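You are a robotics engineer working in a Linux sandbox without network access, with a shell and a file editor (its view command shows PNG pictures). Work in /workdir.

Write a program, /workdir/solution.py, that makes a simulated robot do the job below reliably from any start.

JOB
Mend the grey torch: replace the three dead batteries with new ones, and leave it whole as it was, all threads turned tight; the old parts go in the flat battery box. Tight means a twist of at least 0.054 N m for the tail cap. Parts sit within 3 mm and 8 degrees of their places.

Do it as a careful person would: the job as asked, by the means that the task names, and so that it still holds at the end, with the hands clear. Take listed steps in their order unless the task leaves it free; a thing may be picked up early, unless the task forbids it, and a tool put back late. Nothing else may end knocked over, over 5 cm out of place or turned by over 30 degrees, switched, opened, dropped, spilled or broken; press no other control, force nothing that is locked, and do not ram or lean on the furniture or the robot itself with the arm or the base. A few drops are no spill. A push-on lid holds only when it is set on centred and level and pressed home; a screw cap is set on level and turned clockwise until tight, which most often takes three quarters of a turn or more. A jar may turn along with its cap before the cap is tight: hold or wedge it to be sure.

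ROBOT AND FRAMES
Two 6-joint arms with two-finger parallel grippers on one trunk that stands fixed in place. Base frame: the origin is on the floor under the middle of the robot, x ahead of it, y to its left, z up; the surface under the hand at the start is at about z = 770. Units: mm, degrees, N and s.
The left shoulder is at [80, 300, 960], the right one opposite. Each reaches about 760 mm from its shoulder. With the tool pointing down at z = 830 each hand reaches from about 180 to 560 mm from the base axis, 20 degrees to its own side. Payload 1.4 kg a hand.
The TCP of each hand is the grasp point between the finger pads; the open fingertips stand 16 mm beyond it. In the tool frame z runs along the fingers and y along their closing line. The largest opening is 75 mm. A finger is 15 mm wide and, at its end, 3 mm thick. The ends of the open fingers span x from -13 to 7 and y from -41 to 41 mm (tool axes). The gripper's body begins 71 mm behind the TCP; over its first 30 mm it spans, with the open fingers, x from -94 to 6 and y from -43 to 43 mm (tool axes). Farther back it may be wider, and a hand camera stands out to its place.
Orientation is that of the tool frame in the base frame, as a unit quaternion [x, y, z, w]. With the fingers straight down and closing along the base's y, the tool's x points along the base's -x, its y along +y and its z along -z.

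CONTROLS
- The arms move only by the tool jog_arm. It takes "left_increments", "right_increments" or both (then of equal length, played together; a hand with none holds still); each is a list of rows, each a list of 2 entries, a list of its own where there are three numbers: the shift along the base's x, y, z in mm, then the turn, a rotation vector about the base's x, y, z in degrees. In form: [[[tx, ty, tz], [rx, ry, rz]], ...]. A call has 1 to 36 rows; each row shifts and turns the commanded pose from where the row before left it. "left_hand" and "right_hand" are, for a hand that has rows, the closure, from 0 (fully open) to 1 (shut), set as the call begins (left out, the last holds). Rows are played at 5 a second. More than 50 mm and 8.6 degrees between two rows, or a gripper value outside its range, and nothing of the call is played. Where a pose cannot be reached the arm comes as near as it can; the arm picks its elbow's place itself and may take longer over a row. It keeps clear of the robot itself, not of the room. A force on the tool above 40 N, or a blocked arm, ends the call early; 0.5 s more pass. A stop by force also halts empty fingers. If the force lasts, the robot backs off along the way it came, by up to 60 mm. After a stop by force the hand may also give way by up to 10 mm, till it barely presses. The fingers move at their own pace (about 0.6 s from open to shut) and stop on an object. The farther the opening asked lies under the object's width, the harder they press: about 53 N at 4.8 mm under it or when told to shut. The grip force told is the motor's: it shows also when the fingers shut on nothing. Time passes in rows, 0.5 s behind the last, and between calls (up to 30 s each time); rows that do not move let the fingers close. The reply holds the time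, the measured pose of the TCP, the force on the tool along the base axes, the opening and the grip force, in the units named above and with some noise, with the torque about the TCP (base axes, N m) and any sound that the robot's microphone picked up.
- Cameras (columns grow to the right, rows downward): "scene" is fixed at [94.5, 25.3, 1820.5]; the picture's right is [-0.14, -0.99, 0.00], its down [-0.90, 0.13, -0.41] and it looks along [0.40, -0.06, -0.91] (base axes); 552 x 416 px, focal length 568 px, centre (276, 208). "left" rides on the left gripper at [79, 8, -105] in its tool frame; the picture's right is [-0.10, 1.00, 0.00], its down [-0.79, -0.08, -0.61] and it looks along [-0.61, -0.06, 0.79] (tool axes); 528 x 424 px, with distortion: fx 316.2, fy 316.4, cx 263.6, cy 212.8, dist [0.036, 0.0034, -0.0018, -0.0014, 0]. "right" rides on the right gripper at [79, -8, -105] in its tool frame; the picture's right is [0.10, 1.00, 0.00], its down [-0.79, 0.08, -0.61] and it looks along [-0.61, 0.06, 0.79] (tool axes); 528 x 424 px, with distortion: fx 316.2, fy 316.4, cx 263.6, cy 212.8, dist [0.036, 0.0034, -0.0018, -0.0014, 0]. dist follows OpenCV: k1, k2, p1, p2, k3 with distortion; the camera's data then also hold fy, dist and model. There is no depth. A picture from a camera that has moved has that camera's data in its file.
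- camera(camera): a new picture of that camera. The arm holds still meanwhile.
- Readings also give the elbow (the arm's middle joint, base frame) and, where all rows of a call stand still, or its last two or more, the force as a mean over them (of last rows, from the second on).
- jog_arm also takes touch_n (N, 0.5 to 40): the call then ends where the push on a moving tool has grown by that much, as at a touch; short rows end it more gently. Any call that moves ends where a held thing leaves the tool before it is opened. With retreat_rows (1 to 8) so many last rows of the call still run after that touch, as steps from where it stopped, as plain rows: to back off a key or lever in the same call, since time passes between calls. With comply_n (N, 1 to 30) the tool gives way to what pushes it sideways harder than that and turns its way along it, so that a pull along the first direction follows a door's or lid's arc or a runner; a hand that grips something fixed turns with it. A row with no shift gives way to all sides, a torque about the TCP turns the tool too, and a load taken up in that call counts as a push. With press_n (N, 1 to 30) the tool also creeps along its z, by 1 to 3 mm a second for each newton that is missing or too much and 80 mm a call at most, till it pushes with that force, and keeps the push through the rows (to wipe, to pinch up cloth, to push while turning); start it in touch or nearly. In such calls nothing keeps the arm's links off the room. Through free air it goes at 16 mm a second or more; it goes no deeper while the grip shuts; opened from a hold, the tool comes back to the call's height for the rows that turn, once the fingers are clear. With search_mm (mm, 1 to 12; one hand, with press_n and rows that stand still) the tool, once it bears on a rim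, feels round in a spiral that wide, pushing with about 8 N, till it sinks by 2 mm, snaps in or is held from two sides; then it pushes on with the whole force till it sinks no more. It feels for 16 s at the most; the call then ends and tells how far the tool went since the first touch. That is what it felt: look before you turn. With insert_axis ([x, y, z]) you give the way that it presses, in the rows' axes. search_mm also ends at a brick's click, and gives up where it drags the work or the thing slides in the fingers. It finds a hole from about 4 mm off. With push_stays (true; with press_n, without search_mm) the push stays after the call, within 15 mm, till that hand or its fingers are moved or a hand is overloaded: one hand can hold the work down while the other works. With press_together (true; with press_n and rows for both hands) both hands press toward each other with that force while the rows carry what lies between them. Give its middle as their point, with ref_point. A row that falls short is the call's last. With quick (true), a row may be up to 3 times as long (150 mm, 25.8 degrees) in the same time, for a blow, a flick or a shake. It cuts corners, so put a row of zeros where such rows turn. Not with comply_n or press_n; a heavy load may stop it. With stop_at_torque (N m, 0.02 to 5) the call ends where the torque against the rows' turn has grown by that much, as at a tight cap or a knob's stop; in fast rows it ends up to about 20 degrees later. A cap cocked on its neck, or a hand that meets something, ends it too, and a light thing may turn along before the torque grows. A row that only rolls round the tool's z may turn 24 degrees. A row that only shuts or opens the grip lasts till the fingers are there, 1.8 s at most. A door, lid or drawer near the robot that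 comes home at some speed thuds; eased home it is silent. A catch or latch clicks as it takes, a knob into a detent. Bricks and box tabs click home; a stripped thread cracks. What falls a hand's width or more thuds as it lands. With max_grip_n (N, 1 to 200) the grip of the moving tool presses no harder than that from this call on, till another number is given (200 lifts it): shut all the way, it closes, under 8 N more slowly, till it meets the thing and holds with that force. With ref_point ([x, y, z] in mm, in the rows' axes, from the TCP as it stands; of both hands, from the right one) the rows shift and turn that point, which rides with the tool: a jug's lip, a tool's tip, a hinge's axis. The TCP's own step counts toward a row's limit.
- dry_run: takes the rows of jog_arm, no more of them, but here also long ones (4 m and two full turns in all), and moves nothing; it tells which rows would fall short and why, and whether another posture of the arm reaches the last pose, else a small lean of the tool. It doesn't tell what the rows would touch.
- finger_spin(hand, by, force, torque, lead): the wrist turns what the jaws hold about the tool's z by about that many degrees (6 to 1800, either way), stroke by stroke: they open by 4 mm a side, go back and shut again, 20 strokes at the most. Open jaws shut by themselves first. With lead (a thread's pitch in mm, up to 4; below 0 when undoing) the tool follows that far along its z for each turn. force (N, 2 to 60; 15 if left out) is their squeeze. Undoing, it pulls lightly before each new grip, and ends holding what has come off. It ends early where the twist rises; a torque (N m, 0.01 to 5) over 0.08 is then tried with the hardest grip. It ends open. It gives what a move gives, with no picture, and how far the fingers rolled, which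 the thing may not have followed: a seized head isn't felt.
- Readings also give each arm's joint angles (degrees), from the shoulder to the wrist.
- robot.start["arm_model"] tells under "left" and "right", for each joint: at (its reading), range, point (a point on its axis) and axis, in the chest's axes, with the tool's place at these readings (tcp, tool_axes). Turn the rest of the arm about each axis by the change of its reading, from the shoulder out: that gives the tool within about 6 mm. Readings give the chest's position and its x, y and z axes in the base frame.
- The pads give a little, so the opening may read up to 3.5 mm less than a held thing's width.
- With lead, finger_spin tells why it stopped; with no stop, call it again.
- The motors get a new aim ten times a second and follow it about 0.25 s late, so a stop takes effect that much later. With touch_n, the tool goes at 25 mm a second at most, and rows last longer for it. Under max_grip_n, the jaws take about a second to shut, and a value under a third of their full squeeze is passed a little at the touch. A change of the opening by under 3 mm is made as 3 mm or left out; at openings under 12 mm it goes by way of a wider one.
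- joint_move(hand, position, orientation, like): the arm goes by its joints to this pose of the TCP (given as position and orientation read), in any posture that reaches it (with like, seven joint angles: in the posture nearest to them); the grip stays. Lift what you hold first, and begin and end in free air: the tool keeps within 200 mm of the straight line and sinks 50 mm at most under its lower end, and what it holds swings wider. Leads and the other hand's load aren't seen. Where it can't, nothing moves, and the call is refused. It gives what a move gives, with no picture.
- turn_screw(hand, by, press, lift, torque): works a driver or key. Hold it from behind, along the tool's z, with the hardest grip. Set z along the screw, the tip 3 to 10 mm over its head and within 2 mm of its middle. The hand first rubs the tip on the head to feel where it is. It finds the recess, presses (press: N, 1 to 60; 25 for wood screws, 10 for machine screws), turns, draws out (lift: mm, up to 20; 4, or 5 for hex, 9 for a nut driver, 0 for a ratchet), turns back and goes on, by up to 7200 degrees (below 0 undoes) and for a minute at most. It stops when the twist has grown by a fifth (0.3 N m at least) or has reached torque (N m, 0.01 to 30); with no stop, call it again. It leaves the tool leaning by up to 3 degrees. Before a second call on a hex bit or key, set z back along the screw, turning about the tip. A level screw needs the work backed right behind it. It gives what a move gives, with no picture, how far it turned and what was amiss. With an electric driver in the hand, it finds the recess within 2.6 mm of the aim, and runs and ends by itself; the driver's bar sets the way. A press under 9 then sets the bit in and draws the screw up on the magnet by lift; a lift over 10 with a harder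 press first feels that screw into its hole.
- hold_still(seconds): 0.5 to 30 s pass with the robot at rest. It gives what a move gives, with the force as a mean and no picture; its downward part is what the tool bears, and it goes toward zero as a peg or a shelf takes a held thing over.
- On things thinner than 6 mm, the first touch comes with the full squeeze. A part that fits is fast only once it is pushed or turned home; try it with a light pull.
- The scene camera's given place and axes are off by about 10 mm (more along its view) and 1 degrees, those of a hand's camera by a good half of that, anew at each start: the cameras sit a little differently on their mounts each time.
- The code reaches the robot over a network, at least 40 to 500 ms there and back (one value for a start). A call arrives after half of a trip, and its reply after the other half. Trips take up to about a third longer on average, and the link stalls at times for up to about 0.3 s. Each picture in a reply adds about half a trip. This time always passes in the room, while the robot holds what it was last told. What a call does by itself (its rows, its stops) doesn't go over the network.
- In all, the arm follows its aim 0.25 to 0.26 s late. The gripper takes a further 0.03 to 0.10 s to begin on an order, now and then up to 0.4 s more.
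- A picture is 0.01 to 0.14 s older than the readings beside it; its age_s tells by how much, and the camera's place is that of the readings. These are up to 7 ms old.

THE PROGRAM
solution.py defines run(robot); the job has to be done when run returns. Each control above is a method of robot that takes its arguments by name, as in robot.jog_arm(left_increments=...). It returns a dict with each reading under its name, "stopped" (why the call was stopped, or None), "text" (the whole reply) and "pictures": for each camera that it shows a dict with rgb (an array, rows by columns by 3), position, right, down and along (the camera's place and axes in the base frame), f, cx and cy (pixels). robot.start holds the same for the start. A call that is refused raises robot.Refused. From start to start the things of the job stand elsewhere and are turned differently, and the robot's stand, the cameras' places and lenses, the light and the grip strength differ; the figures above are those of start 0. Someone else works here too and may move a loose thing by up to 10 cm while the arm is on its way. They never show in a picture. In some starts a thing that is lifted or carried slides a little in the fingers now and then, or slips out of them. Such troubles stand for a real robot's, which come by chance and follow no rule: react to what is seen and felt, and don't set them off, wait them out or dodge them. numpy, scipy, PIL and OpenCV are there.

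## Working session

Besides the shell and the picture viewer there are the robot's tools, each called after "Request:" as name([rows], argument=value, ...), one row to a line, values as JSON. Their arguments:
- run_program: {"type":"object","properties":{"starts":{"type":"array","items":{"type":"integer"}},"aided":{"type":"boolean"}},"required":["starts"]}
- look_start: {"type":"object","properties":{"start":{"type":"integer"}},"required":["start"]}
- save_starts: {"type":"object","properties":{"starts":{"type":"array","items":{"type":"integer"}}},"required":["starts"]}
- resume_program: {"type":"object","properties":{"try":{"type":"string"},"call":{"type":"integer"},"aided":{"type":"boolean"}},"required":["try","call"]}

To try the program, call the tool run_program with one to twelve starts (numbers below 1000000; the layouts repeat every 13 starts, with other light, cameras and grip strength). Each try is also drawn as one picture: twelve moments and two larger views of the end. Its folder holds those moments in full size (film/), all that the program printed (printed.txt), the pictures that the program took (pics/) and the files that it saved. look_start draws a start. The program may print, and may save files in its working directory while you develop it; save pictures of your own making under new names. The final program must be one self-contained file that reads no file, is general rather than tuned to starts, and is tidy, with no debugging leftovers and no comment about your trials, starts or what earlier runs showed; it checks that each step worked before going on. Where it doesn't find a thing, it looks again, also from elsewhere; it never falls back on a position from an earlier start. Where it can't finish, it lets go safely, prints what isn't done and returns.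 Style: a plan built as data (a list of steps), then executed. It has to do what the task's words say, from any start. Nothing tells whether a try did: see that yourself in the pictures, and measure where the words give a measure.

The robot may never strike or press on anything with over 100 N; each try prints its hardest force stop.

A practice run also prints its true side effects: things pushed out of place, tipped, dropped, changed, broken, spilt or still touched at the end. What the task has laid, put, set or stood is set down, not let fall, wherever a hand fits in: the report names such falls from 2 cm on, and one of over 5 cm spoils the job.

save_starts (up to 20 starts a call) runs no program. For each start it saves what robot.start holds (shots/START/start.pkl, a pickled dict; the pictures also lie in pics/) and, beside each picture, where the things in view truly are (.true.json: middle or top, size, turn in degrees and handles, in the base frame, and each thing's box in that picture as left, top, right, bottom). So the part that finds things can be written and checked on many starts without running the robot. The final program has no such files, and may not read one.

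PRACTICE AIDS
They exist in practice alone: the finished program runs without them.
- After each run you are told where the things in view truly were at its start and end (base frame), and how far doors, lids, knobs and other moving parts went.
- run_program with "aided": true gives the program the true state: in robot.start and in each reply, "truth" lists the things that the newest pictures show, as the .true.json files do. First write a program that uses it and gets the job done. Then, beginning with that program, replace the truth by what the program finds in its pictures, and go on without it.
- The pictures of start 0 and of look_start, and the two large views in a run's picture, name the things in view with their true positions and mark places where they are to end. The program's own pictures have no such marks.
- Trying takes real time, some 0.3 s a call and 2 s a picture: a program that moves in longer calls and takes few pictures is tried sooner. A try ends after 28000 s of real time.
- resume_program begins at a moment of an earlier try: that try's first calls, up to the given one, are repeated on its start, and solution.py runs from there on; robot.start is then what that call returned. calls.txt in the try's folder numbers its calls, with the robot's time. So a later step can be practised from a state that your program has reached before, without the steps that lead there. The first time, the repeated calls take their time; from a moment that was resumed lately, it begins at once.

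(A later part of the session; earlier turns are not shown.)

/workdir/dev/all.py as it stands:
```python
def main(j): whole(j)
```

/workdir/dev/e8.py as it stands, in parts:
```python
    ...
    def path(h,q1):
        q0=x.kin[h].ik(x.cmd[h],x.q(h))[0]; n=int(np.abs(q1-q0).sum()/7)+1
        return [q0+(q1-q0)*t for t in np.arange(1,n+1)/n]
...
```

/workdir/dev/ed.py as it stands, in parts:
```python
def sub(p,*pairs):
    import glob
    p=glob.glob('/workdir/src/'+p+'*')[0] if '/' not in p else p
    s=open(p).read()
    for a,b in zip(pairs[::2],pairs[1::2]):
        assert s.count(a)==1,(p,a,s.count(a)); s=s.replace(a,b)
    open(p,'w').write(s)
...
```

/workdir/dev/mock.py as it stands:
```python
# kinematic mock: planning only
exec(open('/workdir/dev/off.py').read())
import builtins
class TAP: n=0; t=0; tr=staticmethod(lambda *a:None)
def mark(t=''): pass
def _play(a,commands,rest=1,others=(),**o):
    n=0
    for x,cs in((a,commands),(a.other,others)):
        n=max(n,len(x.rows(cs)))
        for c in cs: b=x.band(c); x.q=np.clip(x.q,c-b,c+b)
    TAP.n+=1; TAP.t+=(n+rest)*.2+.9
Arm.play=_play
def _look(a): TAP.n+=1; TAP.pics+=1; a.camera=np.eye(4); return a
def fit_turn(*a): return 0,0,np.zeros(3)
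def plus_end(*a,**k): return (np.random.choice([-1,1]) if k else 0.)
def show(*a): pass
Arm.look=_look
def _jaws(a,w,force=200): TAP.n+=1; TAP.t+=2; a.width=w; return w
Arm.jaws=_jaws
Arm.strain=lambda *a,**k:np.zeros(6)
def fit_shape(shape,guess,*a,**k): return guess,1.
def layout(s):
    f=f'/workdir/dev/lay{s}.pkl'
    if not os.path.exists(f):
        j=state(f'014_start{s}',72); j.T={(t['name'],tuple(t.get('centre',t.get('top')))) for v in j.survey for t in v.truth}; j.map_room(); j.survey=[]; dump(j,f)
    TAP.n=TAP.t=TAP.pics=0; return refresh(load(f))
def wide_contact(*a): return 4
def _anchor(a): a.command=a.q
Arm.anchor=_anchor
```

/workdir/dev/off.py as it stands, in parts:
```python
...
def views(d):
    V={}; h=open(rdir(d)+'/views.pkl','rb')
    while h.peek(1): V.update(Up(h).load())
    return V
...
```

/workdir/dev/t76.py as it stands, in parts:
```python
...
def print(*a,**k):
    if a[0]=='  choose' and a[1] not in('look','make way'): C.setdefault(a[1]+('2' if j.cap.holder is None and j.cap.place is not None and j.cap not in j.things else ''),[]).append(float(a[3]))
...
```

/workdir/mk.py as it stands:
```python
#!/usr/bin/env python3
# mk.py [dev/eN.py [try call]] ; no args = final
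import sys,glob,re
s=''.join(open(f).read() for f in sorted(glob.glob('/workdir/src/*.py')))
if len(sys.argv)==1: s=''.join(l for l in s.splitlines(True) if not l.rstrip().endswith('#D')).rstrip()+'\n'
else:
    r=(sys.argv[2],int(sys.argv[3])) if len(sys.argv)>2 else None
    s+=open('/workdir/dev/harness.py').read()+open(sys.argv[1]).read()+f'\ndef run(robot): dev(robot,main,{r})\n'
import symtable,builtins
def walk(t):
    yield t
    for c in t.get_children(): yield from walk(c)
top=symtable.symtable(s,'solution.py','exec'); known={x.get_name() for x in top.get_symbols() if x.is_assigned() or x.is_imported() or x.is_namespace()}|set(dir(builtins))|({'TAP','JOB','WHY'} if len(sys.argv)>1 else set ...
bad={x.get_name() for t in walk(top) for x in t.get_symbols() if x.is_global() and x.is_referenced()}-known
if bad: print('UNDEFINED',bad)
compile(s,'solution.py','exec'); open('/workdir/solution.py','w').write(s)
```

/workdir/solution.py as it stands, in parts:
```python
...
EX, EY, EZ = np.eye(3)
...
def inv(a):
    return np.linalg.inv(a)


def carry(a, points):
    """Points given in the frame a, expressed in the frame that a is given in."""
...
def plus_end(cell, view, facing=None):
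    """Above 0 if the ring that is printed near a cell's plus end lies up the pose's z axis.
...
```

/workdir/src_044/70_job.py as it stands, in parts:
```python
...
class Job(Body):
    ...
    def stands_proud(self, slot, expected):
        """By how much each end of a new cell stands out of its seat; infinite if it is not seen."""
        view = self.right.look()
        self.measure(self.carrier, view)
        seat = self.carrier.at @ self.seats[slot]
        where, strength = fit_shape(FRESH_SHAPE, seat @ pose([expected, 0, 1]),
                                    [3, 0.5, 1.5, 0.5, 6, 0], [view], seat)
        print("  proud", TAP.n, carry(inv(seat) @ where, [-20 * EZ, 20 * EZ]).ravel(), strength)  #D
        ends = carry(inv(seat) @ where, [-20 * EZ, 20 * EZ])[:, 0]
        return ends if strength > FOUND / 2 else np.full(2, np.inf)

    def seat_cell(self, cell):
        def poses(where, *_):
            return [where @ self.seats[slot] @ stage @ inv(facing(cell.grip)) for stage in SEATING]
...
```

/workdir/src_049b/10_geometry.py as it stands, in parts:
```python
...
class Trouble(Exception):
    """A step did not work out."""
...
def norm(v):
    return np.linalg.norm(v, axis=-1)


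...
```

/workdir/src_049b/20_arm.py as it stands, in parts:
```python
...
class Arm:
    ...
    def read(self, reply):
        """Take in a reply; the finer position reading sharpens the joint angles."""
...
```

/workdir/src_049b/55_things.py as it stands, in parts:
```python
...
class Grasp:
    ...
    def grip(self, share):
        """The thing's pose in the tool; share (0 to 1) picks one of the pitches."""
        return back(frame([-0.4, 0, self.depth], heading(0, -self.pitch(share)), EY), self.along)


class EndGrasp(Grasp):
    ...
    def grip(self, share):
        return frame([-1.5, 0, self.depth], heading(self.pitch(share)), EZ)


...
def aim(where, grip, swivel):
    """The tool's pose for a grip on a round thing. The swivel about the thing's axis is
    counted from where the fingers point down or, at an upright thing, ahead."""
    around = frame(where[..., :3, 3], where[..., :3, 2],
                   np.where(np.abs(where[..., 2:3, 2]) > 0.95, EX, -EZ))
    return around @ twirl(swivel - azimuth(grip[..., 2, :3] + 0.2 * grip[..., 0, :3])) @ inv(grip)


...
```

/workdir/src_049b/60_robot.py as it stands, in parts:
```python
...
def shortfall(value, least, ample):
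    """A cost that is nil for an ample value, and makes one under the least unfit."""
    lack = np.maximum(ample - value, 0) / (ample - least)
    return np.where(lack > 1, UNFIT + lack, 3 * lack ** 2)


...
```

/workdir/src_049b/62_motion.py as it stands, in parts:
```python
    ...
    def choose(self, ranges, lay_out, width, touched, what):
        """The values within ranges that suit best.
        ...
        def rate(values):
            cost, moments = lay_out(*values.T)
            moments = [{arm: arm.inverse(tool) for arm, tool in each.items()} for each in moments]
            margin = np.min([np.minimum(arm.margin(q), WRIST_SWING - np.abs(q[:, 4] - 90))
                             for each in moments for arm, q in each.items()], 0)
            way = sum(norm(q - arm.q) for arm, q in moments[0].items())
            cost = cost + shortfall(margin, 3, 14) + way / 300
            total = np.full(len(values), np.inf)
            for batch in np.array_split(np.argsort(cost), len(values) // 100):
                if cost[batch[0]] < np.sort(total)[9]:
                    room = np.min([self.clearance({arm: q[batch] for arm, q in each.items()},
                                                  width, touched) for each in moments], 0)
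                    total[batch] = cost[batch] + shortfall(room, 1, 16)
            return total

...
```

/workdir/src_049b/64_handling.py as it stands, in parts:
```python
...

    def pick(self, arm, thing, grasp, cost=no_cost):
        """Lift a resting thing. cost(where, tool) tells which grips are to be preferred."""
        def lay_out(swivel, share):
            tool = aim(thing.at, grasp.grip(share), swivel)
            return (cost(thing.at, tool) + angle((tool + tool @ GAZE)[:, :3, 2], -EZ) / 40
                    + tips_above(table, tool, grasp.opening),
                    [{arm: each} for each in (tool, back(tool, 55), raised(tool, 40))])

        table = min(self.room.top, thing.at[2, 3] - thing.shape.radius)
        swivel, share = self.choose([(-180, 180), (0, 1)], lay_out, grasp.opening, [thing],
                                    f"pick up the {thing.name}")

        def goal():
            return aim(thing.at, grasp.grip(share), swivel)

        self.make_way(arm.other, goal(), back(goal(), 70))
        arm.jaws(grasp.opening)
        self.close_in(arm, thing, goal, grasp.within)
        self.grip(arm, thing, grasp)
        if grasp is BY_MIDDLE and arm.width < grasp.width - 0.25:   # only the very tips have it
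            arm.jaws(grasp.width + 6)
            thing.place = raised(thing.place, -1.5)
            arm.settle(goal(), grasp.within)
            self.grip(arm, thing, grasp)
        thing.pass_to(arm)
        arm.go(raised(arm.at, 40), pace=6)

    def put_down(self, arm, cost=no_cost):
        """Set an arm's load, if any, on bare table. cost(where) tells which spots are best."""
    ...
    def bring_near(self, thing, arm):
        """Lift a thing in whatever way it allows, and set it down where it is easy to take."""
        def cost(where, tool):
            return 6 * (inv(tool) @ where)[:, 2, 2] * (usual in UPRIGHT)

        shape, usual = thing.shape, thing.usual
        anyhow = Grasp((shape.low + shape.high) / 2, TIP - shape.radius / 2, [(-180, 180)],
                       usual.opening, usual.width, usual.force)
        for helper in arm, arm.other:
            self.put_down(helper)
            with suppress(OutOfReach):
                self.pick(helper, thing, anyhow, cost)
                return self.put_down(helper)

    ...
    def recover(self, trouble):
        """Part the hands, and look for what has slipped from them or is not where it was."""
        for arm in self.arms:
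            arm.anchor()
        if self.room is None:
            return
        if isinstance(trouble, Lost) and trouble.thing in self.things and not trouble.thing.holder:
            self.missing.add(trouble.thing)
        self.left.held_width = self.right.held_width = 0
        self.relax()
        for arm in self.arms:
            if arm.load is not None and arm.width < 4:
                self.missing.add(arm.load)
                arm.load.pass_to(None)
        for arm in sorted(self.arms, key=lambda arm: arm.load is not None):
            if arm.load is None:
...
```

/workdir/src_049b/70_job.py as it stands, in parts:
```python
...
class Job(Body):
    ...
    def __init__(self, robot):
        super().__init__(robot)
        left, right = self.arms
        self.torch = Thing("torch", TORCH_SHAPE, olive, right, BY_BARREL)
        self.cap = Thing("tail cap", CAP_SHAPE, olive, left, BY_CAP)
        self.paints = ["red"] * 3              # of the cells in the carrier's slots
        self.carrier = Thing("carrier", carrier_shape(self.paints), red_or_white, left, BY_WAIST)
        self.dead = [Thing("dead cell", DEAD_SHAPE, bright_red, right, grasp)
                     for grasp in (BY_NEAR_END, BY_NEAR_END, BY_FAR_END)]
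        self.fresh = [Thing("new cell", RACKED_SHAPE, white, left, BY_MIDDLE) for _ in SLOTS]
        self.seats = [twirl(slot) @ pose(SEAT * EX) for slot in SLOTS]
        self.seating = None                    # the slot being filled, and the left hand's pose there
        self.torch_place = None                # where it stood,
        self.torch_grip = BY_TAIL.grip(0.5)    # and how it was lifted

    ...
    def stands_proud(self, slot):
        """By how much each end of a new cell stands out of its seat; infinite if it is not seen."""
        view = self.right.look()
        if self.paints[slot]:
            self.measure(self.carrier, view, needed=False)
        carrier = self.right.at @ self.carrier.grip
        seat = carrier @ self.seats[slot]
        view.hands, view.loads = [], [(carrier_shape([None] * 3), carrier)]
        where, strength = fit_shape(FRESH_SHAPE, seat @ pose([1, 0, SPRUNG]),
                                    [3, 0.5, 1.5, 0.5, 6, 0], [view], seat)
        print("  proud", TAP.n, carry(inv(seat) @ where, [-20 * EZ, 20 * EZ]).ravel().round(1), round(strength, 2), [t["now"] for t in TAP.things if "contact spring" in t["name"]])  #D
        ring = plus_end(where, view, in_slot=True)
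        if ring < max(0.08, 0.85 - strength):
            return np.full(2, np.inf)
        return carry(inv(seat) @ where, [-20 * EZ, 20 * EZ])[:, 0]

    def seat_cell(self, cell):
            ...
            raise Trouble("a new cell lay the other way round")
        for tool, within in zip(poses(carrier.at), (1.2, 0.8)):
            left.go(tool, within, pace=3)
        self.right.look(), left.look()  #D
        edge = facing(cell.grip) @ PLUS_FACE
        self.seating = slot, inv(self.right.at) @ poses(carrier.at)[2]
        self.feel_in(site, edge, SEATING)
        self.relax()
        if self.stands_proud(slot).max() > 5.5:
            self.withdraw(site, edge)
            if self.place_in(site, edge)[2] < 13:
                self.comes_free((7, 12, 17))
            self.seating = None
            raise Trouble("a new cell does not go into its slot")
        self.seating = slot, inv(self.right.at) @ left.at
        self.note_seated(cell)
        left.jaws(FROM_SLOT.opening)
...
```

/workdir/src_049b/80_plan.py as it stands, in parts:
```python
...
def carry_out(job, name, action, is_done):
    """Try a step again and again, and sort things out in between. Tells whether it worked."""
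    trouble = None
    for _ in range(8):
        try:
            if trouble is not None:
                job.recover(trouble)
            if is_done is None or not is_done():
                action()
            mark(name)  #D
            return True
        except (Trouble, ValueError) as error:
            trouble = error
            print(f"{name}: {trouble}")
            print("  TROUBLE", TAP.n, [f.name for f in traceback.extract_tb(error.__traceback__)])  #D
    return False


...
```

```bash
cd /workdir; sed -i 's/^def plus_end(\*a): return np.random.randn()\*.01/def plus_end(*a,**k): return (np.random.choice([-1,1]) if k else 0.)/' dev/mock.py; (timeout 550 python3 dev/t16.py 0 1 2 3 4 5 > /tmp/m1.txt 2>&1 &) ; timeout 550 python3 dev/t16.py 6 7 9 10 11 > /tmp/m2.txt 2>&1; sleep 45; cut -c1-220 /tmp/m1.txt | tail -30; cut -c1-220 /tmp/m2.txt | tail -30
```

```text
--- 0 324.0
27.8 1093 602 196 torch off [ 1. -0.  3.]
--- 1 228.0
25.4 1074 599 196 torch off [0. 1. 3.]
--- 2 176.0
26.6 1085 598 196 torch off [-0. -1.  3.]
--- 3 228.0
31.6 1111 604 196 torch off [-1.  0.  3.]
--- 4 228.0
25.2 1092 596 196 torch off [-2. -0.  3.]
--- 5 280.0
25.2 1106 602 196 torch off [0. 0. 3.]
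--- 6 228.0
28.1 1077 598 196 torch off [0. 1. 3.]
--- 7 176.0
25.9 1087 600 196 torch off [-0.  0.  3.]
--- 9 176.0
27.4 1070 596 196 torch off [ 0. -0.  3.]
--- 10 284.0
24.9 1101 596 196 torch off [-1. -0.  3.]
--- 11 176.0
29.7 1110 603 196 torch off [-0.  1.  3.]
```

```bash
cd /workdir; cat dev/t72.py; cat dev/harness.py | head -80; for r in 52 55 61 62; do echo == $r; grep -B1 TROUBLE runs/049_start$r/log.txt | grep -v '^--' | cut -c1-150; done
```

```text
exec(open('/workdir/dev/off.py').read())
run=sys.argv[1]; name=sys.argv[2]; lo,hi=int(sys.argv[3]),int(sys.argv[4])
V=views(run); last=None
for n in sorted(V):
    if lo<=n<=hi:
        c=[(t['centre'],t.get('yaw'),t.get('tilt')) for t in V[n].truth if t['name']==name]
        if c and c!=last: print(n,V[n].side[0],c); last=c
# ---- development harness
import pickle,time,os,traceback
np.set_printoptions(precision=2,suppress=True,linewidth=200)
LIMIT=[3000]
class Tap:
    def __init__(s,robot,n=0): s.rb=robot; s.Refused=getattr(robot,'Refused',ZeroDivisionError); s.start=robot.start; s.n=n; s.log=[]; s.things=robot.start.get('truth',[]); s.truth={t['name']:t for t in s.things}; s.t=0
    def __getattr__(s,name):
        def f(**kw):
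            if s.t>LIMIT[0]: raise SystemError('time limit')
            r=getattr(s.rb,name)(**kw); s.n+=1; s.t=r.get('time',s.t)
            if r.get('truth'): s.things=r['truth']; s.truth.update({t['name']:t for t in s.things})
            extra=[l for l in r['text'].split('\n') if not l.startswith(('time','left_','right_','chest','taken','left joints allow','right joints allow','head pan','stops so far'))]
            if r['stopped'] or extra: print('  !',s.n,name,r['stopped'],[e[:150] for e in extra])
            s.log.append((s.n,name,kw,{k:v for k,v in r.items() if k not in('pictures','truth')})); return r
        return f
    def tr(s,*names):
        for t in s.things:
            if t['name'] in names: print('    T',t['name'],t.get('centre',t.get('top')),'yaw',t.get('yaw'),'tilt',t.get('tilt'),t.get('foot_top_z',''),t.get('now',''))
    def rel(s,name):
        T={t['name']:t for t in s.things}
        try: print('    T rel',name,(np.subtract(T[name]['centre'],T['torch']['centre'])@frame([0,0,0],-np.array(T['grey torch zoom head']['axis']),EZ)[:3,:3]).round(1))
        except KeyError: pass
    def phase(s,where): return true_phase(s.things,where)
def true_phase(things,where):
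    c=[t['centre'] for t in things if t['name']=='battery carrier']
    if not c: return None
    v=[(np.subtract(t['centre'],c[0]),t['name']) for t in things if 'centre' in t]
    v=[x@where[:3,:3] for x,n in v if n.endswith('battery') and norm(x)<8.3 or n.endswith('contact spring') and norm(x)<30]
    return round(float(np.degrees(np.angle(np.exp(3j*np.radians(azimuth(np.array(v)))).sum()))/3)) if v else None
def _vget(v): return {k:x for k,x in v.__dict__.items() if k not in('colour','tone','grey','free')}|{'_free':np.packbits(v.free>0)}
def _vset(v,d):
    if isinstance(d.get('hands'),dict): d['hands']=list(d['hands'].values())
    v.loads=[]; v.__dict__.update(d); v.free=np.unpackbits(v.__dict__.pop('_free')).reshape(v.rgb.shape[:2])
View.__getstate__,View.__setstate__=_vget,_vset
import types,copyreg
class Pk(pickle.Pickler):
    def persistent_id(s,o):
        if isinstance(o,Tap): return 'TAP'
        if isinstance(o,(Grasp,Shape)):
            for k,x in list(globals().items()):
                if x is o and k.isupper(): return k
        if isinstance(o,(type,types.FunctionType)) and globals().get(o.__name__) is o and o.__module__==Tap.__module__: return o.__name__
class Up(pickle.Unpickler):
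    def persistent_load(s,p): return globals().get(p)
def dump(o,f):
    with open(f,'wb') as h: Pk(h).dump(o)
def load(f): return Up(open(f,'rb')).load()
VIEWS={}; _look=Arm.look
def look(a,*p,**k):
    v=_look(a,*p,**k); v.n=TAP.n; v.truth=TAP.things; v.tag='/'.join(f.name for f in traceback.extract_stack()[-5:-1]); VIEWS[v.n]=v; flush(7); return v
def flush(keep):
    with open('views.pkl','ab') as h:
        while len(VIEWS)>keep: n=min(VIEWS); Pk(h).dump({n:VIEWS.pop(n)})
Arm.look=look
_fit=fit_shape
def fit_shape(shape,guess,spread,views,about=None):
    r=_fit(shape,guess,spread,views,about)
    views[-1].__dict__.setdefault('fits',[]).append((shape,guess,*r)); return r
def explain(s,lay_out,v,width,touched):
    c,ms=lay_out(*np.array([v],float).T); print('    cost',np.round(c,2),np.round(v,1))
    for m in ms:
        q={a:a.inverse(t) for a,t in m.items()}
        print('     ',[(a.side,x[0].round(),a.margin(x)[0].round()) for a,x in q.items()],'room',s.clearance(q,width,touched).round(1))
def mark(tag=''):
    import resource
    if JOB.things: JOB.survey=[]
    if tag!='end': JOB.last_step=tag
    dump(JOB,f'state_{TAP.n}.pkl'); print(f'== mark {TAP.n} t={TAP.t:.0f} {tag}',time.strftime('%H:%M'),resource.getrusage(0).ru_maxrss//1024,'MB')
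def whole(j,until=None):
    plan=make_plan(j); names=[p[0] for p in plan]; last=getattr(j,'last_step',None)
    for st in plan[names.index(last)+1 if last in names else 0:]:
        if not carry_out(j,*st): print('FAILED',st[0]); return
        if st[0]==until or os.path.exists('/workdir/STOP'): return
def refresh(J):
    C=globals().get('Job',Body); fresh=C.__new__(C); J.__class__=C
    class R0: start=pickle.load(open('/workdir/shots/1/start.pkl','rb'))
    fresh.__init__(R0)
    for o,f in zip([J]+J.arms,[fresh]+fresh.arms):
        o.__dict__.pop('band',0)
        for k,x in f.__dict__.items(): o.__dict__.setdefault(k,x)
== 52
pull out dead cell 1: the right hand cannot reach that far
  TROUBLE 262 ['carry_out', 'pull_cell', 'present_slot', 'hold', 'hand_over', 'close_in', 'travel', 'solve']
pull out dead cell 3: the left hand got no proper hold of the dead cell
  TROUBLE 784 ['carry_out', 'pull_cell', 'grip']
put in new cell 3: a new cell does not go into its slot
  TROUBLE 935 ['carry_out', 'put_in_cell', 'seat_cell']
box dead cell 1: the dead cell is not where it should be
  TROUBLE 1274 ['carry_out', 'box_cell', 'hold', 'pick', 'close_in', 'measure']
== 55
== 61
pull out dead cell 3: the left hand got no proper hold of the dead cell
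  TROUBLE 685 ['carry_out', 'pull_cell', 'grip']
== 62
put the carrier back: stopped in row 8 (right hand): the held thing left the tool; the commanded pose is now the measured one
  TROUBLE 833 ['carry_out', 'put_carrier_back', 'insert_carrier', 'hold', 'pick', 'go', 'follow', 'play']
screw the tail cap tight: the tail cap has slid off the torch's mouth
  TROUBLE 951 ['carry_out', 'screw_cap', 'start_thread']
box dead cell 2: the dead cell is not where it should be
  TROUBLE 1140 ['carry_out', 'box_cell', 'hold', 'pick', 'close_in', 'measure']
box dead cell 2: there is no room or reach to pick up the dead cell
  TROUBLE 1183 ['carry_out', 'box_cell', 'hold', 'pick', 'choose']
box dead cell 3: the dead cell is not where it should be
  TROUBLE 1222 ['carry_out', 'box_cell', 'hold', 'pick', 'close_in', 'measure']
```

```bash
cd /workdir; cat > dev/t90.py <<'EOF'
exec(open('/workdir/dev/off.py').read())
for run in sys.argv[1:]:
    V=views(run); last=[]
    print('==',run)
    for n in sorted(V):
        c=[np.array(t['centre']) for t in V[n].truth if t['name']=='dead battery' and t['centre'][2]<776.5 and t['centre'][0]<490+(t['centre'][1]>-60)*200]
        for p in c:
            d=[norm(p-q) for q in last]
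            if not d or min(d)>2.5:
                print(n,V[n].side[0],p.round(),'moved %.0f'%min(d) if d else '',V[n].tag[-50:])
                if d and min(d)<25: last[int(np.argmin(d))]=p
                else: last.append(p)
EOF
python3 dev/t90.py 049_start52 049_start62 | head -90
```

```text
== 049_start52
327 l [428.  30. 775.]  whole/carry_out/put_down/set_down
525 l [417.  88. 775.] moved 59 whole/carry_out/put_down/set_down
555 r [440.  49. 775.] moved 22 put_in_cell/seat_cell/present_slot/check_grip
835 l [434. -27. 775.] moved 76 whole/carry_out/put_down/set_down
== 049_start62
327 l [410.  94. 775.]  whole/carry_out/put_down/set_down
345 l [413.  96. 775.] moved 4 fetch_cell/put_down/set_down/check_grip
508 l [361. 155. 775.] moved 79 whole/carry_out/put_down/set_down
522 l [371. 160. 775.] moved 11 carry_out/fetch_cell/pick/close_in
535 l [377. 167. 775.] moved 9 fetch_cell/put_down/set_down/check_grip
704 l [340.  52. 775.] moved 85 whole/carry_out/put_down/set_down
1162 r [340.  49. 775.] moved 3 hold/bring_near/pick/close_in
1183 r [358. -25. 775.] moved 76 hold/bring_near/put_down/set_down
```

```bash
cd /workdir; cat src/60_robot.py; grep -n "class Trouble" -B2 -A22 src/10_geometry.py; grep -n "def shortfall" -A8 src/*.py; grep -n "UNFIT" src/*.py; cat dev/ed.py; sed -n 1,60p runs/049_start52/log.txt | cut -c1-160 | grep -n -B12 -A3 TROUBLE
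```

```text
# ---------------------------------------------------------------- the robot as a whole

HOME = np.array([-4.0, 3, 108, 69, 90, -4])
# Joint angles, the same for either arm, from which the camera sees the middle of the table.
SURVEY = [[55, 5, 80, 75, 105, -5], [0, 10, 110, 55, 45, -95], [5, -20, 85, 65, 80, -60],
          [50, 15, 100, 40, 115, -95], [45, 0, 145, -25, 105, -105], [50, -5, 130, 10, 125, 15],
          [55, 15, 100, 35, 125, 45], [50, 5, 105, 35, 115, 70], [60, 10, 90, 60, 130, 35],
          [55, 15, 90, 60, 125, 70], [40, 25, 70, 75, 100, 75], [0, 15, 75, 80, 50, 50],
          [5, 5, 135, -20, 45, 70], [0, 20, 80, 75, 55, 15]]
GAZE = frame([79, 0, -105], heading(180, 65), EX)           # a line of sight past the fingers
FOREARMS_APART = 24                                        # the robot lets them come no nearer
WRIST_SWING = 76                                           # a straighter wrist cannot push well
UNFIT = 100
FOUND = 0.3                                                # edges this strong show a thing,
CELL_FOUND = 0.75                                          # and a brightly coloured one


def shortfall(value, least, ample):
    """A cost that is nil for an ample value, and makes one under the least unfit."""
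    lack = np.maximum(ample - value, 0) / (ample - least)
    return np.where(lack > 1, UNFIT + lack, 3 * lack ** 2)


def tips_above(level, tool, width):
    """A cost for fingertips that come down to a level."""
    tips = grid([-6, 5], [-width / 2 - 3, width / 2 + 3], [TIP])
    return shortfall(carry(tool, tips)[..., 2].min(-1) - level, 0, 2)


def no_cost(*_):
    return 0


class Body:
    """Both arms, and the link to the robot."""

    def __init__(self, robot):
        self.robot = robot
        self.arms = [Arm(self.call, robot.start, side) for side in ("left", "right")]
        self.left, self.right = self.arms
        self.left.other, self.right.other = self.right, self.left
        self.survey, self.room = [], None
        self.things, self.missing = [], set()      # the loose things, and those to be sought
        self.random = np.random.default_rng(0)

    def call(self, name, **options):
        try:
            reply = getattr(self.robot, name)(**options)
        except self.robot.Refused as refusal:
            raise Trouble(f"the robot refuses: {refusal}") from refusal
        if "left_position" in reply:
            for arm in self.arms:
                arm.read(reply)
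        return reply

    def calibrate(self):
        """Find how the cameras sit on the hands and by how much the joints read wrong."""
        self.survey = []
        for arm in self.arms:
            arm.go(arm.forward(HOME))
            arm.go(frame([400, 320 * arm.sign, 1060], heading(0, -12), -EZ))
            views = []
            for width in (25, 75):
                arm.jaws(width)
                views.append(arm.look())
            arm.mount, misfit = fit_mount(arm, views)
            print(arm.side, "mount", gap(arm.mount, arm.read_mount), misfit)  #D
            arm.follow(arm.swing(HOME), 0)
            for q in SURVEY:
                arm.follow(arm.swing(q), 4)
                self.survey.append(arm.look())
            arm.follow(arm.swing(HOME))
        misfit = fit_offsets(self.arms, self.survey)
        print("offsets", self.left.offset, self.right.offset, misfit)  #D

    def map_room(self):
        patch = grid(range(330, 460, 6), range(-20, 200, 6), [TABLE_Z])
        for arm in self.arms:
            views = [view for view in self.survey if view.side == arm.side]
            tones = consensus([view.values(view.tone, patch) for view in views])
            tones = tones[np.argsort(tones.sum(1))]
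            arm.ground = np.median(tones[len(tones) // 6:len(tones) * 2 // 3], 0)
            for view in views:
                view.ground = arm.ground
        self.room = Room(self.survey)

20-
21-
22:class Trouble(Exception):
23-    """A step did not work out."""
24-
25-
26-class Lost(Trouble):
27-    """A thing is not where it should be."""
28-
29-    def __init__(self, thing):
30-        super().__init__(f"the {thing.name} is not where it should be")
31-        self.thing = thing
32-
33-
34-class OutOfReach(Trouble):
35-    """No posture serves."""
36-
37-
38-# ---------------------------------------------------------------- geometry
39-
40-def norm(v):
41-    return np.linalg.norm(v, axis=-1)
42-
43-
44-def unit(v):
src/60_robot.py:18:def shortfall(value, least, ample):
src/60_robot.py-19-    """A cost that is nil for an ample value, and makes one under the least unfit."""
src/60_robot.py-20-    lack = np.maximum(ample - value, 0) / (ample - least)
src/60_robot.py-21-    return np.where(lack > 1, UNFIT + lack, 3 * lack ** 2)
src/60_robot.py-22-
src/60_robot.py-23-
src/60_robot.py-24-def tips_above(level, tool, width):
src/60_robot.py-25-    """A cost for fingertips that come down to a level."""
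src/60_robot.py-26-    tips = grid([-6, 5], [-width / 2 - 3, width / 2 + 3], [TIP])
src/60_robot.py:13:UNFIT = 100
src/60_robot.py:21:    return np.where(lack > 1, UNFIT + lack, 3 * lack ** 2)
src/62_motion.py:52:        if total.min() >= UNFIT:
def sub(p,*pairs):
    import glob
    p=glob.glob('/workdir/src/'+p+'*')[0] if '/' not in p else p
    s=open(p).read()
    for a,b in zip(pairs[::2],pairs[1::2]):
        assert s.count(a)==1,(p,a,s.count(a)); s=s.replace(a,b)
    open(p,'w').write(s)
def redef(p,name,text):
    """replace a def/class (any indent) by text"""
    import glob,re
    p=glob.glob('/workdir/src/'+p+'*')[0]; L=open(p).read().split('\n')
    i=[k for k,l in enumerate(L) if re.match(r' *(def|class) '+name+r'\b',l)]; assert len(i)==1,(name,i); i=i[0]
    ind=len(L[i])-len(L[i].lstrip()); j=i+1
    while j<len(L) and (not L[j].strip() or len(L[j])-len(L[j].lstrip())>ind): j+=1
    while not L[j-1].strip(): j-=1
    L[i:j+(0 if text else 1)]=text.strip('\n').split('\n') if text else []; open(p,'w').write('\n'.join(L))
```

```bash
cd /workdir; grep -B12 -A6 "TROUBLE 262" runs/049_start52/log.txt | cut -c1-170; grep -B10 -A3 "TROUBLE 784" runs/049_start52/log.txt | cut -c1-170;  grep -B10 -A3 "TROUBLE 685" runs/049_start61/log.txt | cut -c1-170; grep -B10 -A12 "TROUBLE 833" runs/049_start62/log.txt | cut -c1-170
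```

```text
  tilt 229 [-0.74  7.25  3.01 -0.4  -0.36  0.64]
  tilt 231 [ 0.38  6.75  1.84 -0.75 -0.32  0.76]
  measure 234 l torch [-0.2 -1.1 -0.1  0.3 -0.   0.7] 0.83
  grip 238 carrier 19.7
  measure 240 l carrier [ -0.8  -5.   -0.7  -9.7 -28.8  -2.2] 0.56 turn -30+-4 err 1
== mark 240 t=427 take out the carrier 08:00 306 MB
  choose set down the torch [ 438.5  -141.33  -17.31  135.61    0.23    0.85] 1.2
  measure 242 r torch [ 0.3  1.  -1.8  0.2  0.3 -0.3] 0.61
  measure 256 r torch [-0.7 -1.3 -2.7 -0.1 -0.1 -0.7] 0.72
  choose hand over the carrier [417.43  95.37 850.    46.04  32.94 -62.55  60.61   0.18] 5.77
  measure 261 l carrier [0.5 0.9 0.6 1.1 0.  3.4] 0.94 turn 2+-3 err -6
pull out dead cell 1: the right hand cannot reach that far
  TROUBLE 262 ['carry_out', 'pull_cell', 'present_slot', 'hold', 'hand_over', 'close_in', 'travel', 'solve']
  choose hand over the carrier [420.35 -32.61 922.21  44.32  44.89 -68.94  48.44   0.26] 4.15
  measure 271 l carrier [-0.2 -0.5  0.1 -2.3 -2.6 -3.6] 0.88 turn -5+-4 err 1
  measure 274 r carrier [ 1.7 -1.5 -0.7  1.1  2.1  1.2] 0.59 turn 2+-3 err 0
  measure 276 r carrier [-0.5  0.2  0.2  0.1 -0.3  0.1] 0.56 turn 0+-3 err 0
  measure 278 r carrier [ 0.1  0.2  0.5  0.2 -0.2 -0. ] 0.51 turn 0+-4 err -1
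  grip 281 carrier 52.6
  grip 753 carrier 52.6
  measure 757 r carrier [ 0.3  0.2  0.4 11.9  2.6  8.8] 0.64 turn 15+-8 err 10
  askew [19.08]
  choose pull a cell [420.72  10.77 883.47  -7.29  65.91  97.18   7.61   0.7 ] 2.59
  measure 761 r carrier [-0.1 -0.1  0.1  5.  -0.4 11.5] 0.76 turn 12+-4 err -1
  measure 764 l carrier [-1.  -0.9 -0.5 -2.  -0.5 -4.6] 0.86 turn -5+-5 err 4
  measure 768 l carrier [ 0.2  0.1 -0.6 -2.   0.5 -4.6] 0.76 turn -5+-6 err 9
  ring [0.01 0.41]
  grip 0.0
pull out dead cell 3: the left hand got no proper hold of the dead cell
  TROUBLE 784 ['carry_out', 'pull_cell', 'grip']
  measure 789 r carrier [0.6 0.6 1.3 3.8 0.4 9.3] 0.78 turn 10+-3 err -1
  askew [6.61]
  choose pull a cell [ 419.55  -57.56  899.77   -8.55   55.96   86.92 -129.      0.37] 1.57
  grip 652 carrier 52.9
  measure 656 r carrier [-0.1 -0.1 -1.2  4.9  0.1 -1.1] 0.41 turn 5+-5 err -3
  askew [5.78]
  choose pull a cell [ 389.1   -75.82  856.11 -176.11    0.75  -68.34  -78.77    0.27] 1.94
  measure 659 r carrier [ 0.6 -0.4 -0.1  2.5  0.4 -0.2] 0.45 turn -2+-3 err 2
  measure 663 l carrier [-2.4 -0.5 -0.9 -2.4 -1.4 -0.5] 0.48 turn 2+-6 err 1
  measure 668 l carrier [  2.1   0.2   1.4 -10.    0.2   0.2] 0.49 turn 10+-13 err -10
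  ring [0.05 0.36]
  grip 0.0
pull out dead cell 3: the left hand got no proper hold of the dead cell
  TROUBLE 685 ['carry_out', 'pull_cell', 'grip']
  measure 690 r carrier [ 0.3 -0.1 -0.6 12.4  1.4  0.1] 0.47 turn -12+-4 err 3
  askew [8.31]
  choose pull a cell [ 331.74  -77.95  850.   -175.12    3.48  -66.86  -89.21    0.64] 0.95
  measure 813 l carrier [-0.6  0.  -0.1  2.7  0.1  0.5] 0.71 turn -2+-4 err -8
  grip 814 carrier 20.4
  choose pick up the torch [-0.22  0.68] 0.35
  choose make way [388.93 111.91 877.17   4.46] 2.08
  measure 821 r torch [-0.3 -1.  -0.4  0.  -0.3 -0.3] 0.71
  measure 823 r torch [-0.2  1.3 -0.  -0.   0.1 -0. ] 0.7
  measure 825 r torch [-0.2 -0.8  0.1  0.  -0.4  0.7] 0.58
  grip 832 torch 28.0
  ! 833 jog_arm stopped in row 8 (right hand): the held thing left the tool; the commanded pose is now the measured one ['stopped in row 8 (right hand): the held thing le
put the carrier back: stopped in row 8 (right hand): the held thing left the tool; the commanded pose is now the measured one
  TROUBLE 833 ['carry_out', 'put_carrier_back', 'insert_carrier', 'hold', 'pick', 'go', 'follow', 'play']
  choose look [  0.29  -0.27 132.01 310.  ] 0.23
  choose look [  0.29   0.27 150.   310.  ] 0.21
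  choose look [ -0.25   0.32 103.86 310.84] 0.19
  spot torch [0.72, 0.72, 0.54, 0.54] [(array([368., -16., 785.]), 0.24), (array([352., -14., 783.]), 0.45), (array([391., -16., 784.]), 0.22), (array([362., -14., 784.])
  choose pick up the torch [-0.21  0.22] 0.33
  measure 848 r torch [ 0.6 -1.3 -1.3  0.  -0.3 -0.7] 0.75
  measure 851 r torch [-0.8  0.9 -0.4 -0.  -0.2  0.6] 0.67
  measure 854 r torch [ 0.5 -0.   0.6  0.  -0.4  0.4] 0.58
  grip 855 torch 28.0
  measure 857 l carrier [ 1.4  0.4 -0.5 -0.2 -0.1 -0.8] 0.76 turn 0+-3 err 2
  choose put in the carrier [427.25 -18.05 850.   -44.94  45.86  27.15 -41.57   0.25] 2.03
  choose make way [392.75 158.11 851.39   6.32] 1.41
```

```bash
cd /workdir; python3 - <<'EOF'
import sys; sys.path.insert(0,'/workdir/dev')
from ed import *
sub('60','''        self.random = np.random.default_rng(0)
''','''        self.squeeze = 0                           # mm of room that may be done without
        self.random = np.random.default_rng(0)
''')
sub('62','shortfall(room, 1, 16)','shortfall(room + self.squeeze, 1, 16)')
sub('64','''    def pick(self, arm, thing, grasp, cost=no_cost):
        """Lift a resting thing. cost(where, tool) tells which grips are to be preferred."""
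''','''    def choose_grip(self, arm, thing, grasp, cost):
        """The swivel and share with which to lift a thing; cost(where, tool) rates the grips."""
''','''        swivel, share = self.choose([(-180, 180), (0, 1)], lay_out, grasp.opening, [thing],
                                    f"pick up the {thing.name}")

        def goal():
            return aim(thing.at, grasp.grip(share), swivel)

''','''        return self.choose([(-180, 180), (0, 1)], lay_out, grasp.opening, [thing],
                           f"pick up the {thing.name}")

    def pick(self, arm, thing, grasp, cost=no_cost):
        """Lift a resting thing."""
        def goal():
            return aim(thing.at, grasp.grip(share), swivel)

        swivel, share = self.choose_grip(arm, thing, grasp, cost)
''','''                       usual.opening, usual.width, usual.force)
        for helper in arm, arm.other:
            self.put_down(helper)
            with suppress(OutOfReach):
''','''                       usual.opening - min(self.squeeze, 7), usual.width, usual.force)
        for helper in arm, arm.other:
            with suppress(OutOfReach):
                self.choose_grip(helper, thing, anyhow, cost)
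                self.put_down(helper)
''','''        if self.room is None:
            return
''','''        if self.room is None:
            return
        self.squeeze += 3 * isinstance(trouble, OutOfReach)
''')
sub('80','''    trouble = None
''','''    trouble, job.squeeze = None, 0
''')
sub('70','''max() > 5.5:''','''max() > 6.2:''','''            self.seating = None
            raise Trouble("a new cell does not go into its slot")''','''            self.seating = None
            self.put_down(left)
            raise Trouble("a new cell does not go into its slot")''')
EOF
grep -h "proud" runs/049_start*/log.txt | awk '{print}' | cut -c1-110 | head -90
```

```text
  proud 420 [ -0.7   0.2 -19.7   0.8   0.2  20.3] 1.1 [1.2, 1.5]
  proud 435 [ -0.1   0.1 -19.6   0.2   0.1  20.4] 1.68 [1.2, 1.2]
  proud 616 [ -1.2  -0.  -17.7   0.   -0.   22.3] 0.72 [1.5, 1.2]
  proud 633 [ -0.3  -0.1 -17.8  -0.3  -0.1  22.2] 1.47 [1.2, 1.2]
  proud 929 [ -3.7   0.2 -18.1  -1.8   0.1  21.9] 0.29 [1.5, 1.2]
  proud 990 [  1.9   0.  -17.5   0.6   0.1  22.5] 0.54 [1.6, 1.2]
  proud 1005 [ -0.4   0.2 -17.6  -0.5   0.1  22.4] 0.98 [1.2, 1.2]
  proud 495 [ -0.2   0.1 -18.3   0.8   0.1  21.7] 1.06 [1.5, 1.2]
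  proud 511 [ -0.5   0.4 -19.8  -0.2   0.4  20.2] 1.52 [1.2, 1.2]
  proud 700 [ -0.1  -0.1 -17.3  -0.1  -0.1  22.7] 1.36 [1.2, 1.2]
  proud 871 [  0.5   0.3 -17.5   3.3   0.3  22.4] 0.91 [1.7, 1.2]
  proud 884 [ -0.2   0.4 -17.1   0.    0.4  22.9] 1.46 [1.2, 1.2]
  proud 399 [  0.4  -0.1 -17.7   0.7  -0.1  22.3] 1.0 [1.4, 1.2]
  proud 414 [  0.1   0.  -19.3   0.2   0.   20.7] 1.73 [1.2, 1.2]
  proud 614 [ -6.   -0.1 -19.8  -6.2  -0.1  20.2] 0.61 [1.2, -0.0]
  proud 624 [ -4.1   0.1 -19.3  -3.9   0.   20.7] 0.47 [1.2, -0.0]
  proud 634 [ -3.9  -0.  -19.4  -4.   -0.   20.6] 0.47 [1.2, -0.0]
  proud 411 [ -0.7  -0.1 -17.2  -0.6  -0.2  22.8] 0.52 [1.2, 1.5]
  proud 427 [ -0.3  -0.1 -17.1  -0.5  -0.2  22.8] 0.9 [1.2, 1.2]
  proud 592 [ -3.2  -0.1 -19.9   1.   -0.2  19.9] 0.81 [1.5, 1.2]
  proud 607 [ -0.4   0.  -18.8  -0.4   0.   21.2] 1.55 [1.2, 1.2]
  proud 787 [  1.   -0.1 -17.6   1.2  -0.1  22.4] 1.01 [1.2, 1.7]
  proud 803 [  0.9  -0.2 -17.2   0.1  -0.2  22.8] 1.56 [1.2, 1.3]
  proud 403 [ -0.5   0.  -18.    0.2  -0.   22. ] 1.18 [1.3]
  proud 416 [ -0.2   0.1 -18.1  -0.1   0.   21.9] 1.66 [1.3, 1.2]
  proud 618 [  0.9   0.1 -20.   -0.3   0.1  20. ] 0.77 [1.3, 1.6]
  proud 630 [ -0.2   0.  -20.3  -0.1   0.   19.7] 1.49 [1.3, 1.2]
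  proud 795 [ -0.1   0.4 -19.6   1.1   0.3  20.4] 1.1 [1.5, 1.2]
  proud 809 [ -1.    0.4 -19.7  -1.4   0.4  20.3] 1.4 [1.2, 1.2]
  proud 407 [  0.5  -0.1 -17.7   0.   -0.1  22.3] 1.03 [1.5, 1.2]
  proud 422 [ -0.5  -0.2 -19.3  -0.1  -0.2  20.7] 1.55 [1.2, 1.2]
  proud 597 [ -0.   -0.3 -20.   -0.   -0.3  20. ] 0.77 [1.4, 1.2]
  proud 613 [ -0.2  -0.3 -19.6  -0.3  -0.3  20.4] 1.42 [1.2, 1.2]
  proud 818 [  4.8  -0.2 -17.9   5.2  -0.3  22.1] 0.76 [1.2, 1.5]
  proud 830 [ -0.9  -0.1 -19.7  -0.1  -0.1  20.3] 0.87 [1.2, 1.3]
  proud 419 [ -0.1   0.3 -19.2   0.1   0.3  20.8] 1.17 [1.2, 1.4]
  proud 431 [ -0.1   0.2 -19.6   0.1   0.2  20.4] 1.63 [1.2, 1.2]
  proud 608 [ -2.4   0.2 -18.5   0.4   0.2  21.4] 0.76 [1.6, 1.2]
  proud 622 [ -0.3   0.1 -17.1  -0.3   0.1  22.9] 1.54 [1.2, 1.2]
  proud 788 [ -0.1  -0.  -20.4   0.2  -0.   19.6] 0.66 [1.5, 1.2]
  proud 803 [  0.5   0.  -19.2  -0.    0.   20.8] 1.38 [1.2, 1.2]
  proud 409 [  2.4  -0.1 -18.1   2.2  -0.1  21.9] 0.65 [1.2, 1.6]
  proud 423 [ -0.4  -0.1 -19.5   0.4  -0.1  20.5] 1.08 [1.2, 1.2]
  proud 592 [ -0.   -0.  -18.6   0.2   0.   21.4] 0.82 [1.5, 1.2]
  proud 608 [ -0.    0.  -18.7  -0.3   0.   21.3] 1.55 [1.2, 1.2]
  proud 874 [  3.6   0.4 -20.1   6.6   0.4  19.7] 0.79 [1.7, 1.2]
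  proud 939 [  5.1   0.2 -19.6   6.6   0.2  20.4] 0.97 [1.5, 1.2]
  proud 993 [  5.3  -0.  -19.9   7.1  -0.   20.1] 1.04 [1.2, 1.5]
  proud 1050 [  4.4   0.3 -18.8   6.3   0.3  21.1] 0.96 [1.2, 1.6]
  proud 1107 [  5.5  -0.1 -19.7   7.7  -0.1  20.2] 0.82 [1.2, 1.5]
  proud 1165 [  5.5  -0.1 -19.2   8.7  -0.1  20.7] 0.72 [1.2, 1.6]
  proud 1224 [  6.2  -0.5 -19.1   9.1  -0.4  20.8] 0.81 [1.2, 1.5]
  proud 1274 [  2.3  -0.1 -17.    2.   -0.1  23. ] 0.34 [1.2, -0.0]
  proud 434 [ -0.3   0.1 -20.1   1.1   0.   19.9] 1.28 [1.6, 1.2]
  proud 450 [ -0.7   0.3 -19.8  -0.2   0.2  20.2] 1.72 [1.2, 1.2]
  proud 646 [ -1.1  -0.1 -17.7   0.5  -0.   22.3] 0.48 [1.6, 1.2]
  proud 661 [ -0.2  -0.1 -18.4  -1.1  -0.1  21.5] 1.25 [1.2, 1.2]
  proud 896 [  0.2   0.  -21.3   0.8  -0.   18.7] 0.7 [1.2, 1.5]
  proud 912 [ -0.4  -0.  -19.2  -0.4  -0.   20.8] 1.5 [1.2, 1.2]
```

```bash
cd /workdir; python3 - <<'EOF'
import sys; sys.path.insert(0,'/workdir/dev')
from ed import *
sub('70','''        ring = plus_end(where, view, in_slot=True)
        if ring < max(0.08, 0.85 - strength):
            return np.full(2, np.inf)
        return carry(inv(seat) @ where, [-20 * EZ, 20 * EZ])[:, 0]
''','''        ends = carry(inv(seat) @ where, [-20 * EZ, 20 * EZ])[:, 0]
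        if ends.max() < -3.3 or plus_end(where, view, in_slot=True) < max(0.08, 0.85 - strength):
            return np.full(2, np.inf)
        return ends
''')
EOF
(timeout 300 python3 dev/t16.py 0 > /tmp/m1.txt 2>&1 &) ; timeout 300 python3 dev/t16.py 7 2>&1 | cut -c1-200 | tail -5; sleep 5; cut -c1-200 /tmp/m1.txt | tail -5; rm -rf src_049b src_050; cp -r src src_050; ./mk.py dev/all.py; rm -f STOP; python3 -c "import ast;ast.parse(open('solution.py').read())"; df -h /workdir | tail -1; du -sh runs
```

```text
--- 7 176.0
34.3 1193 656 214 torch off [-0.  0.  3.]
--- 0 324.0
28.0 1072 600 196 torch off [0. 0. 3.]
/dev/vda        252G   14G   68G  17% /
12G	runs
```

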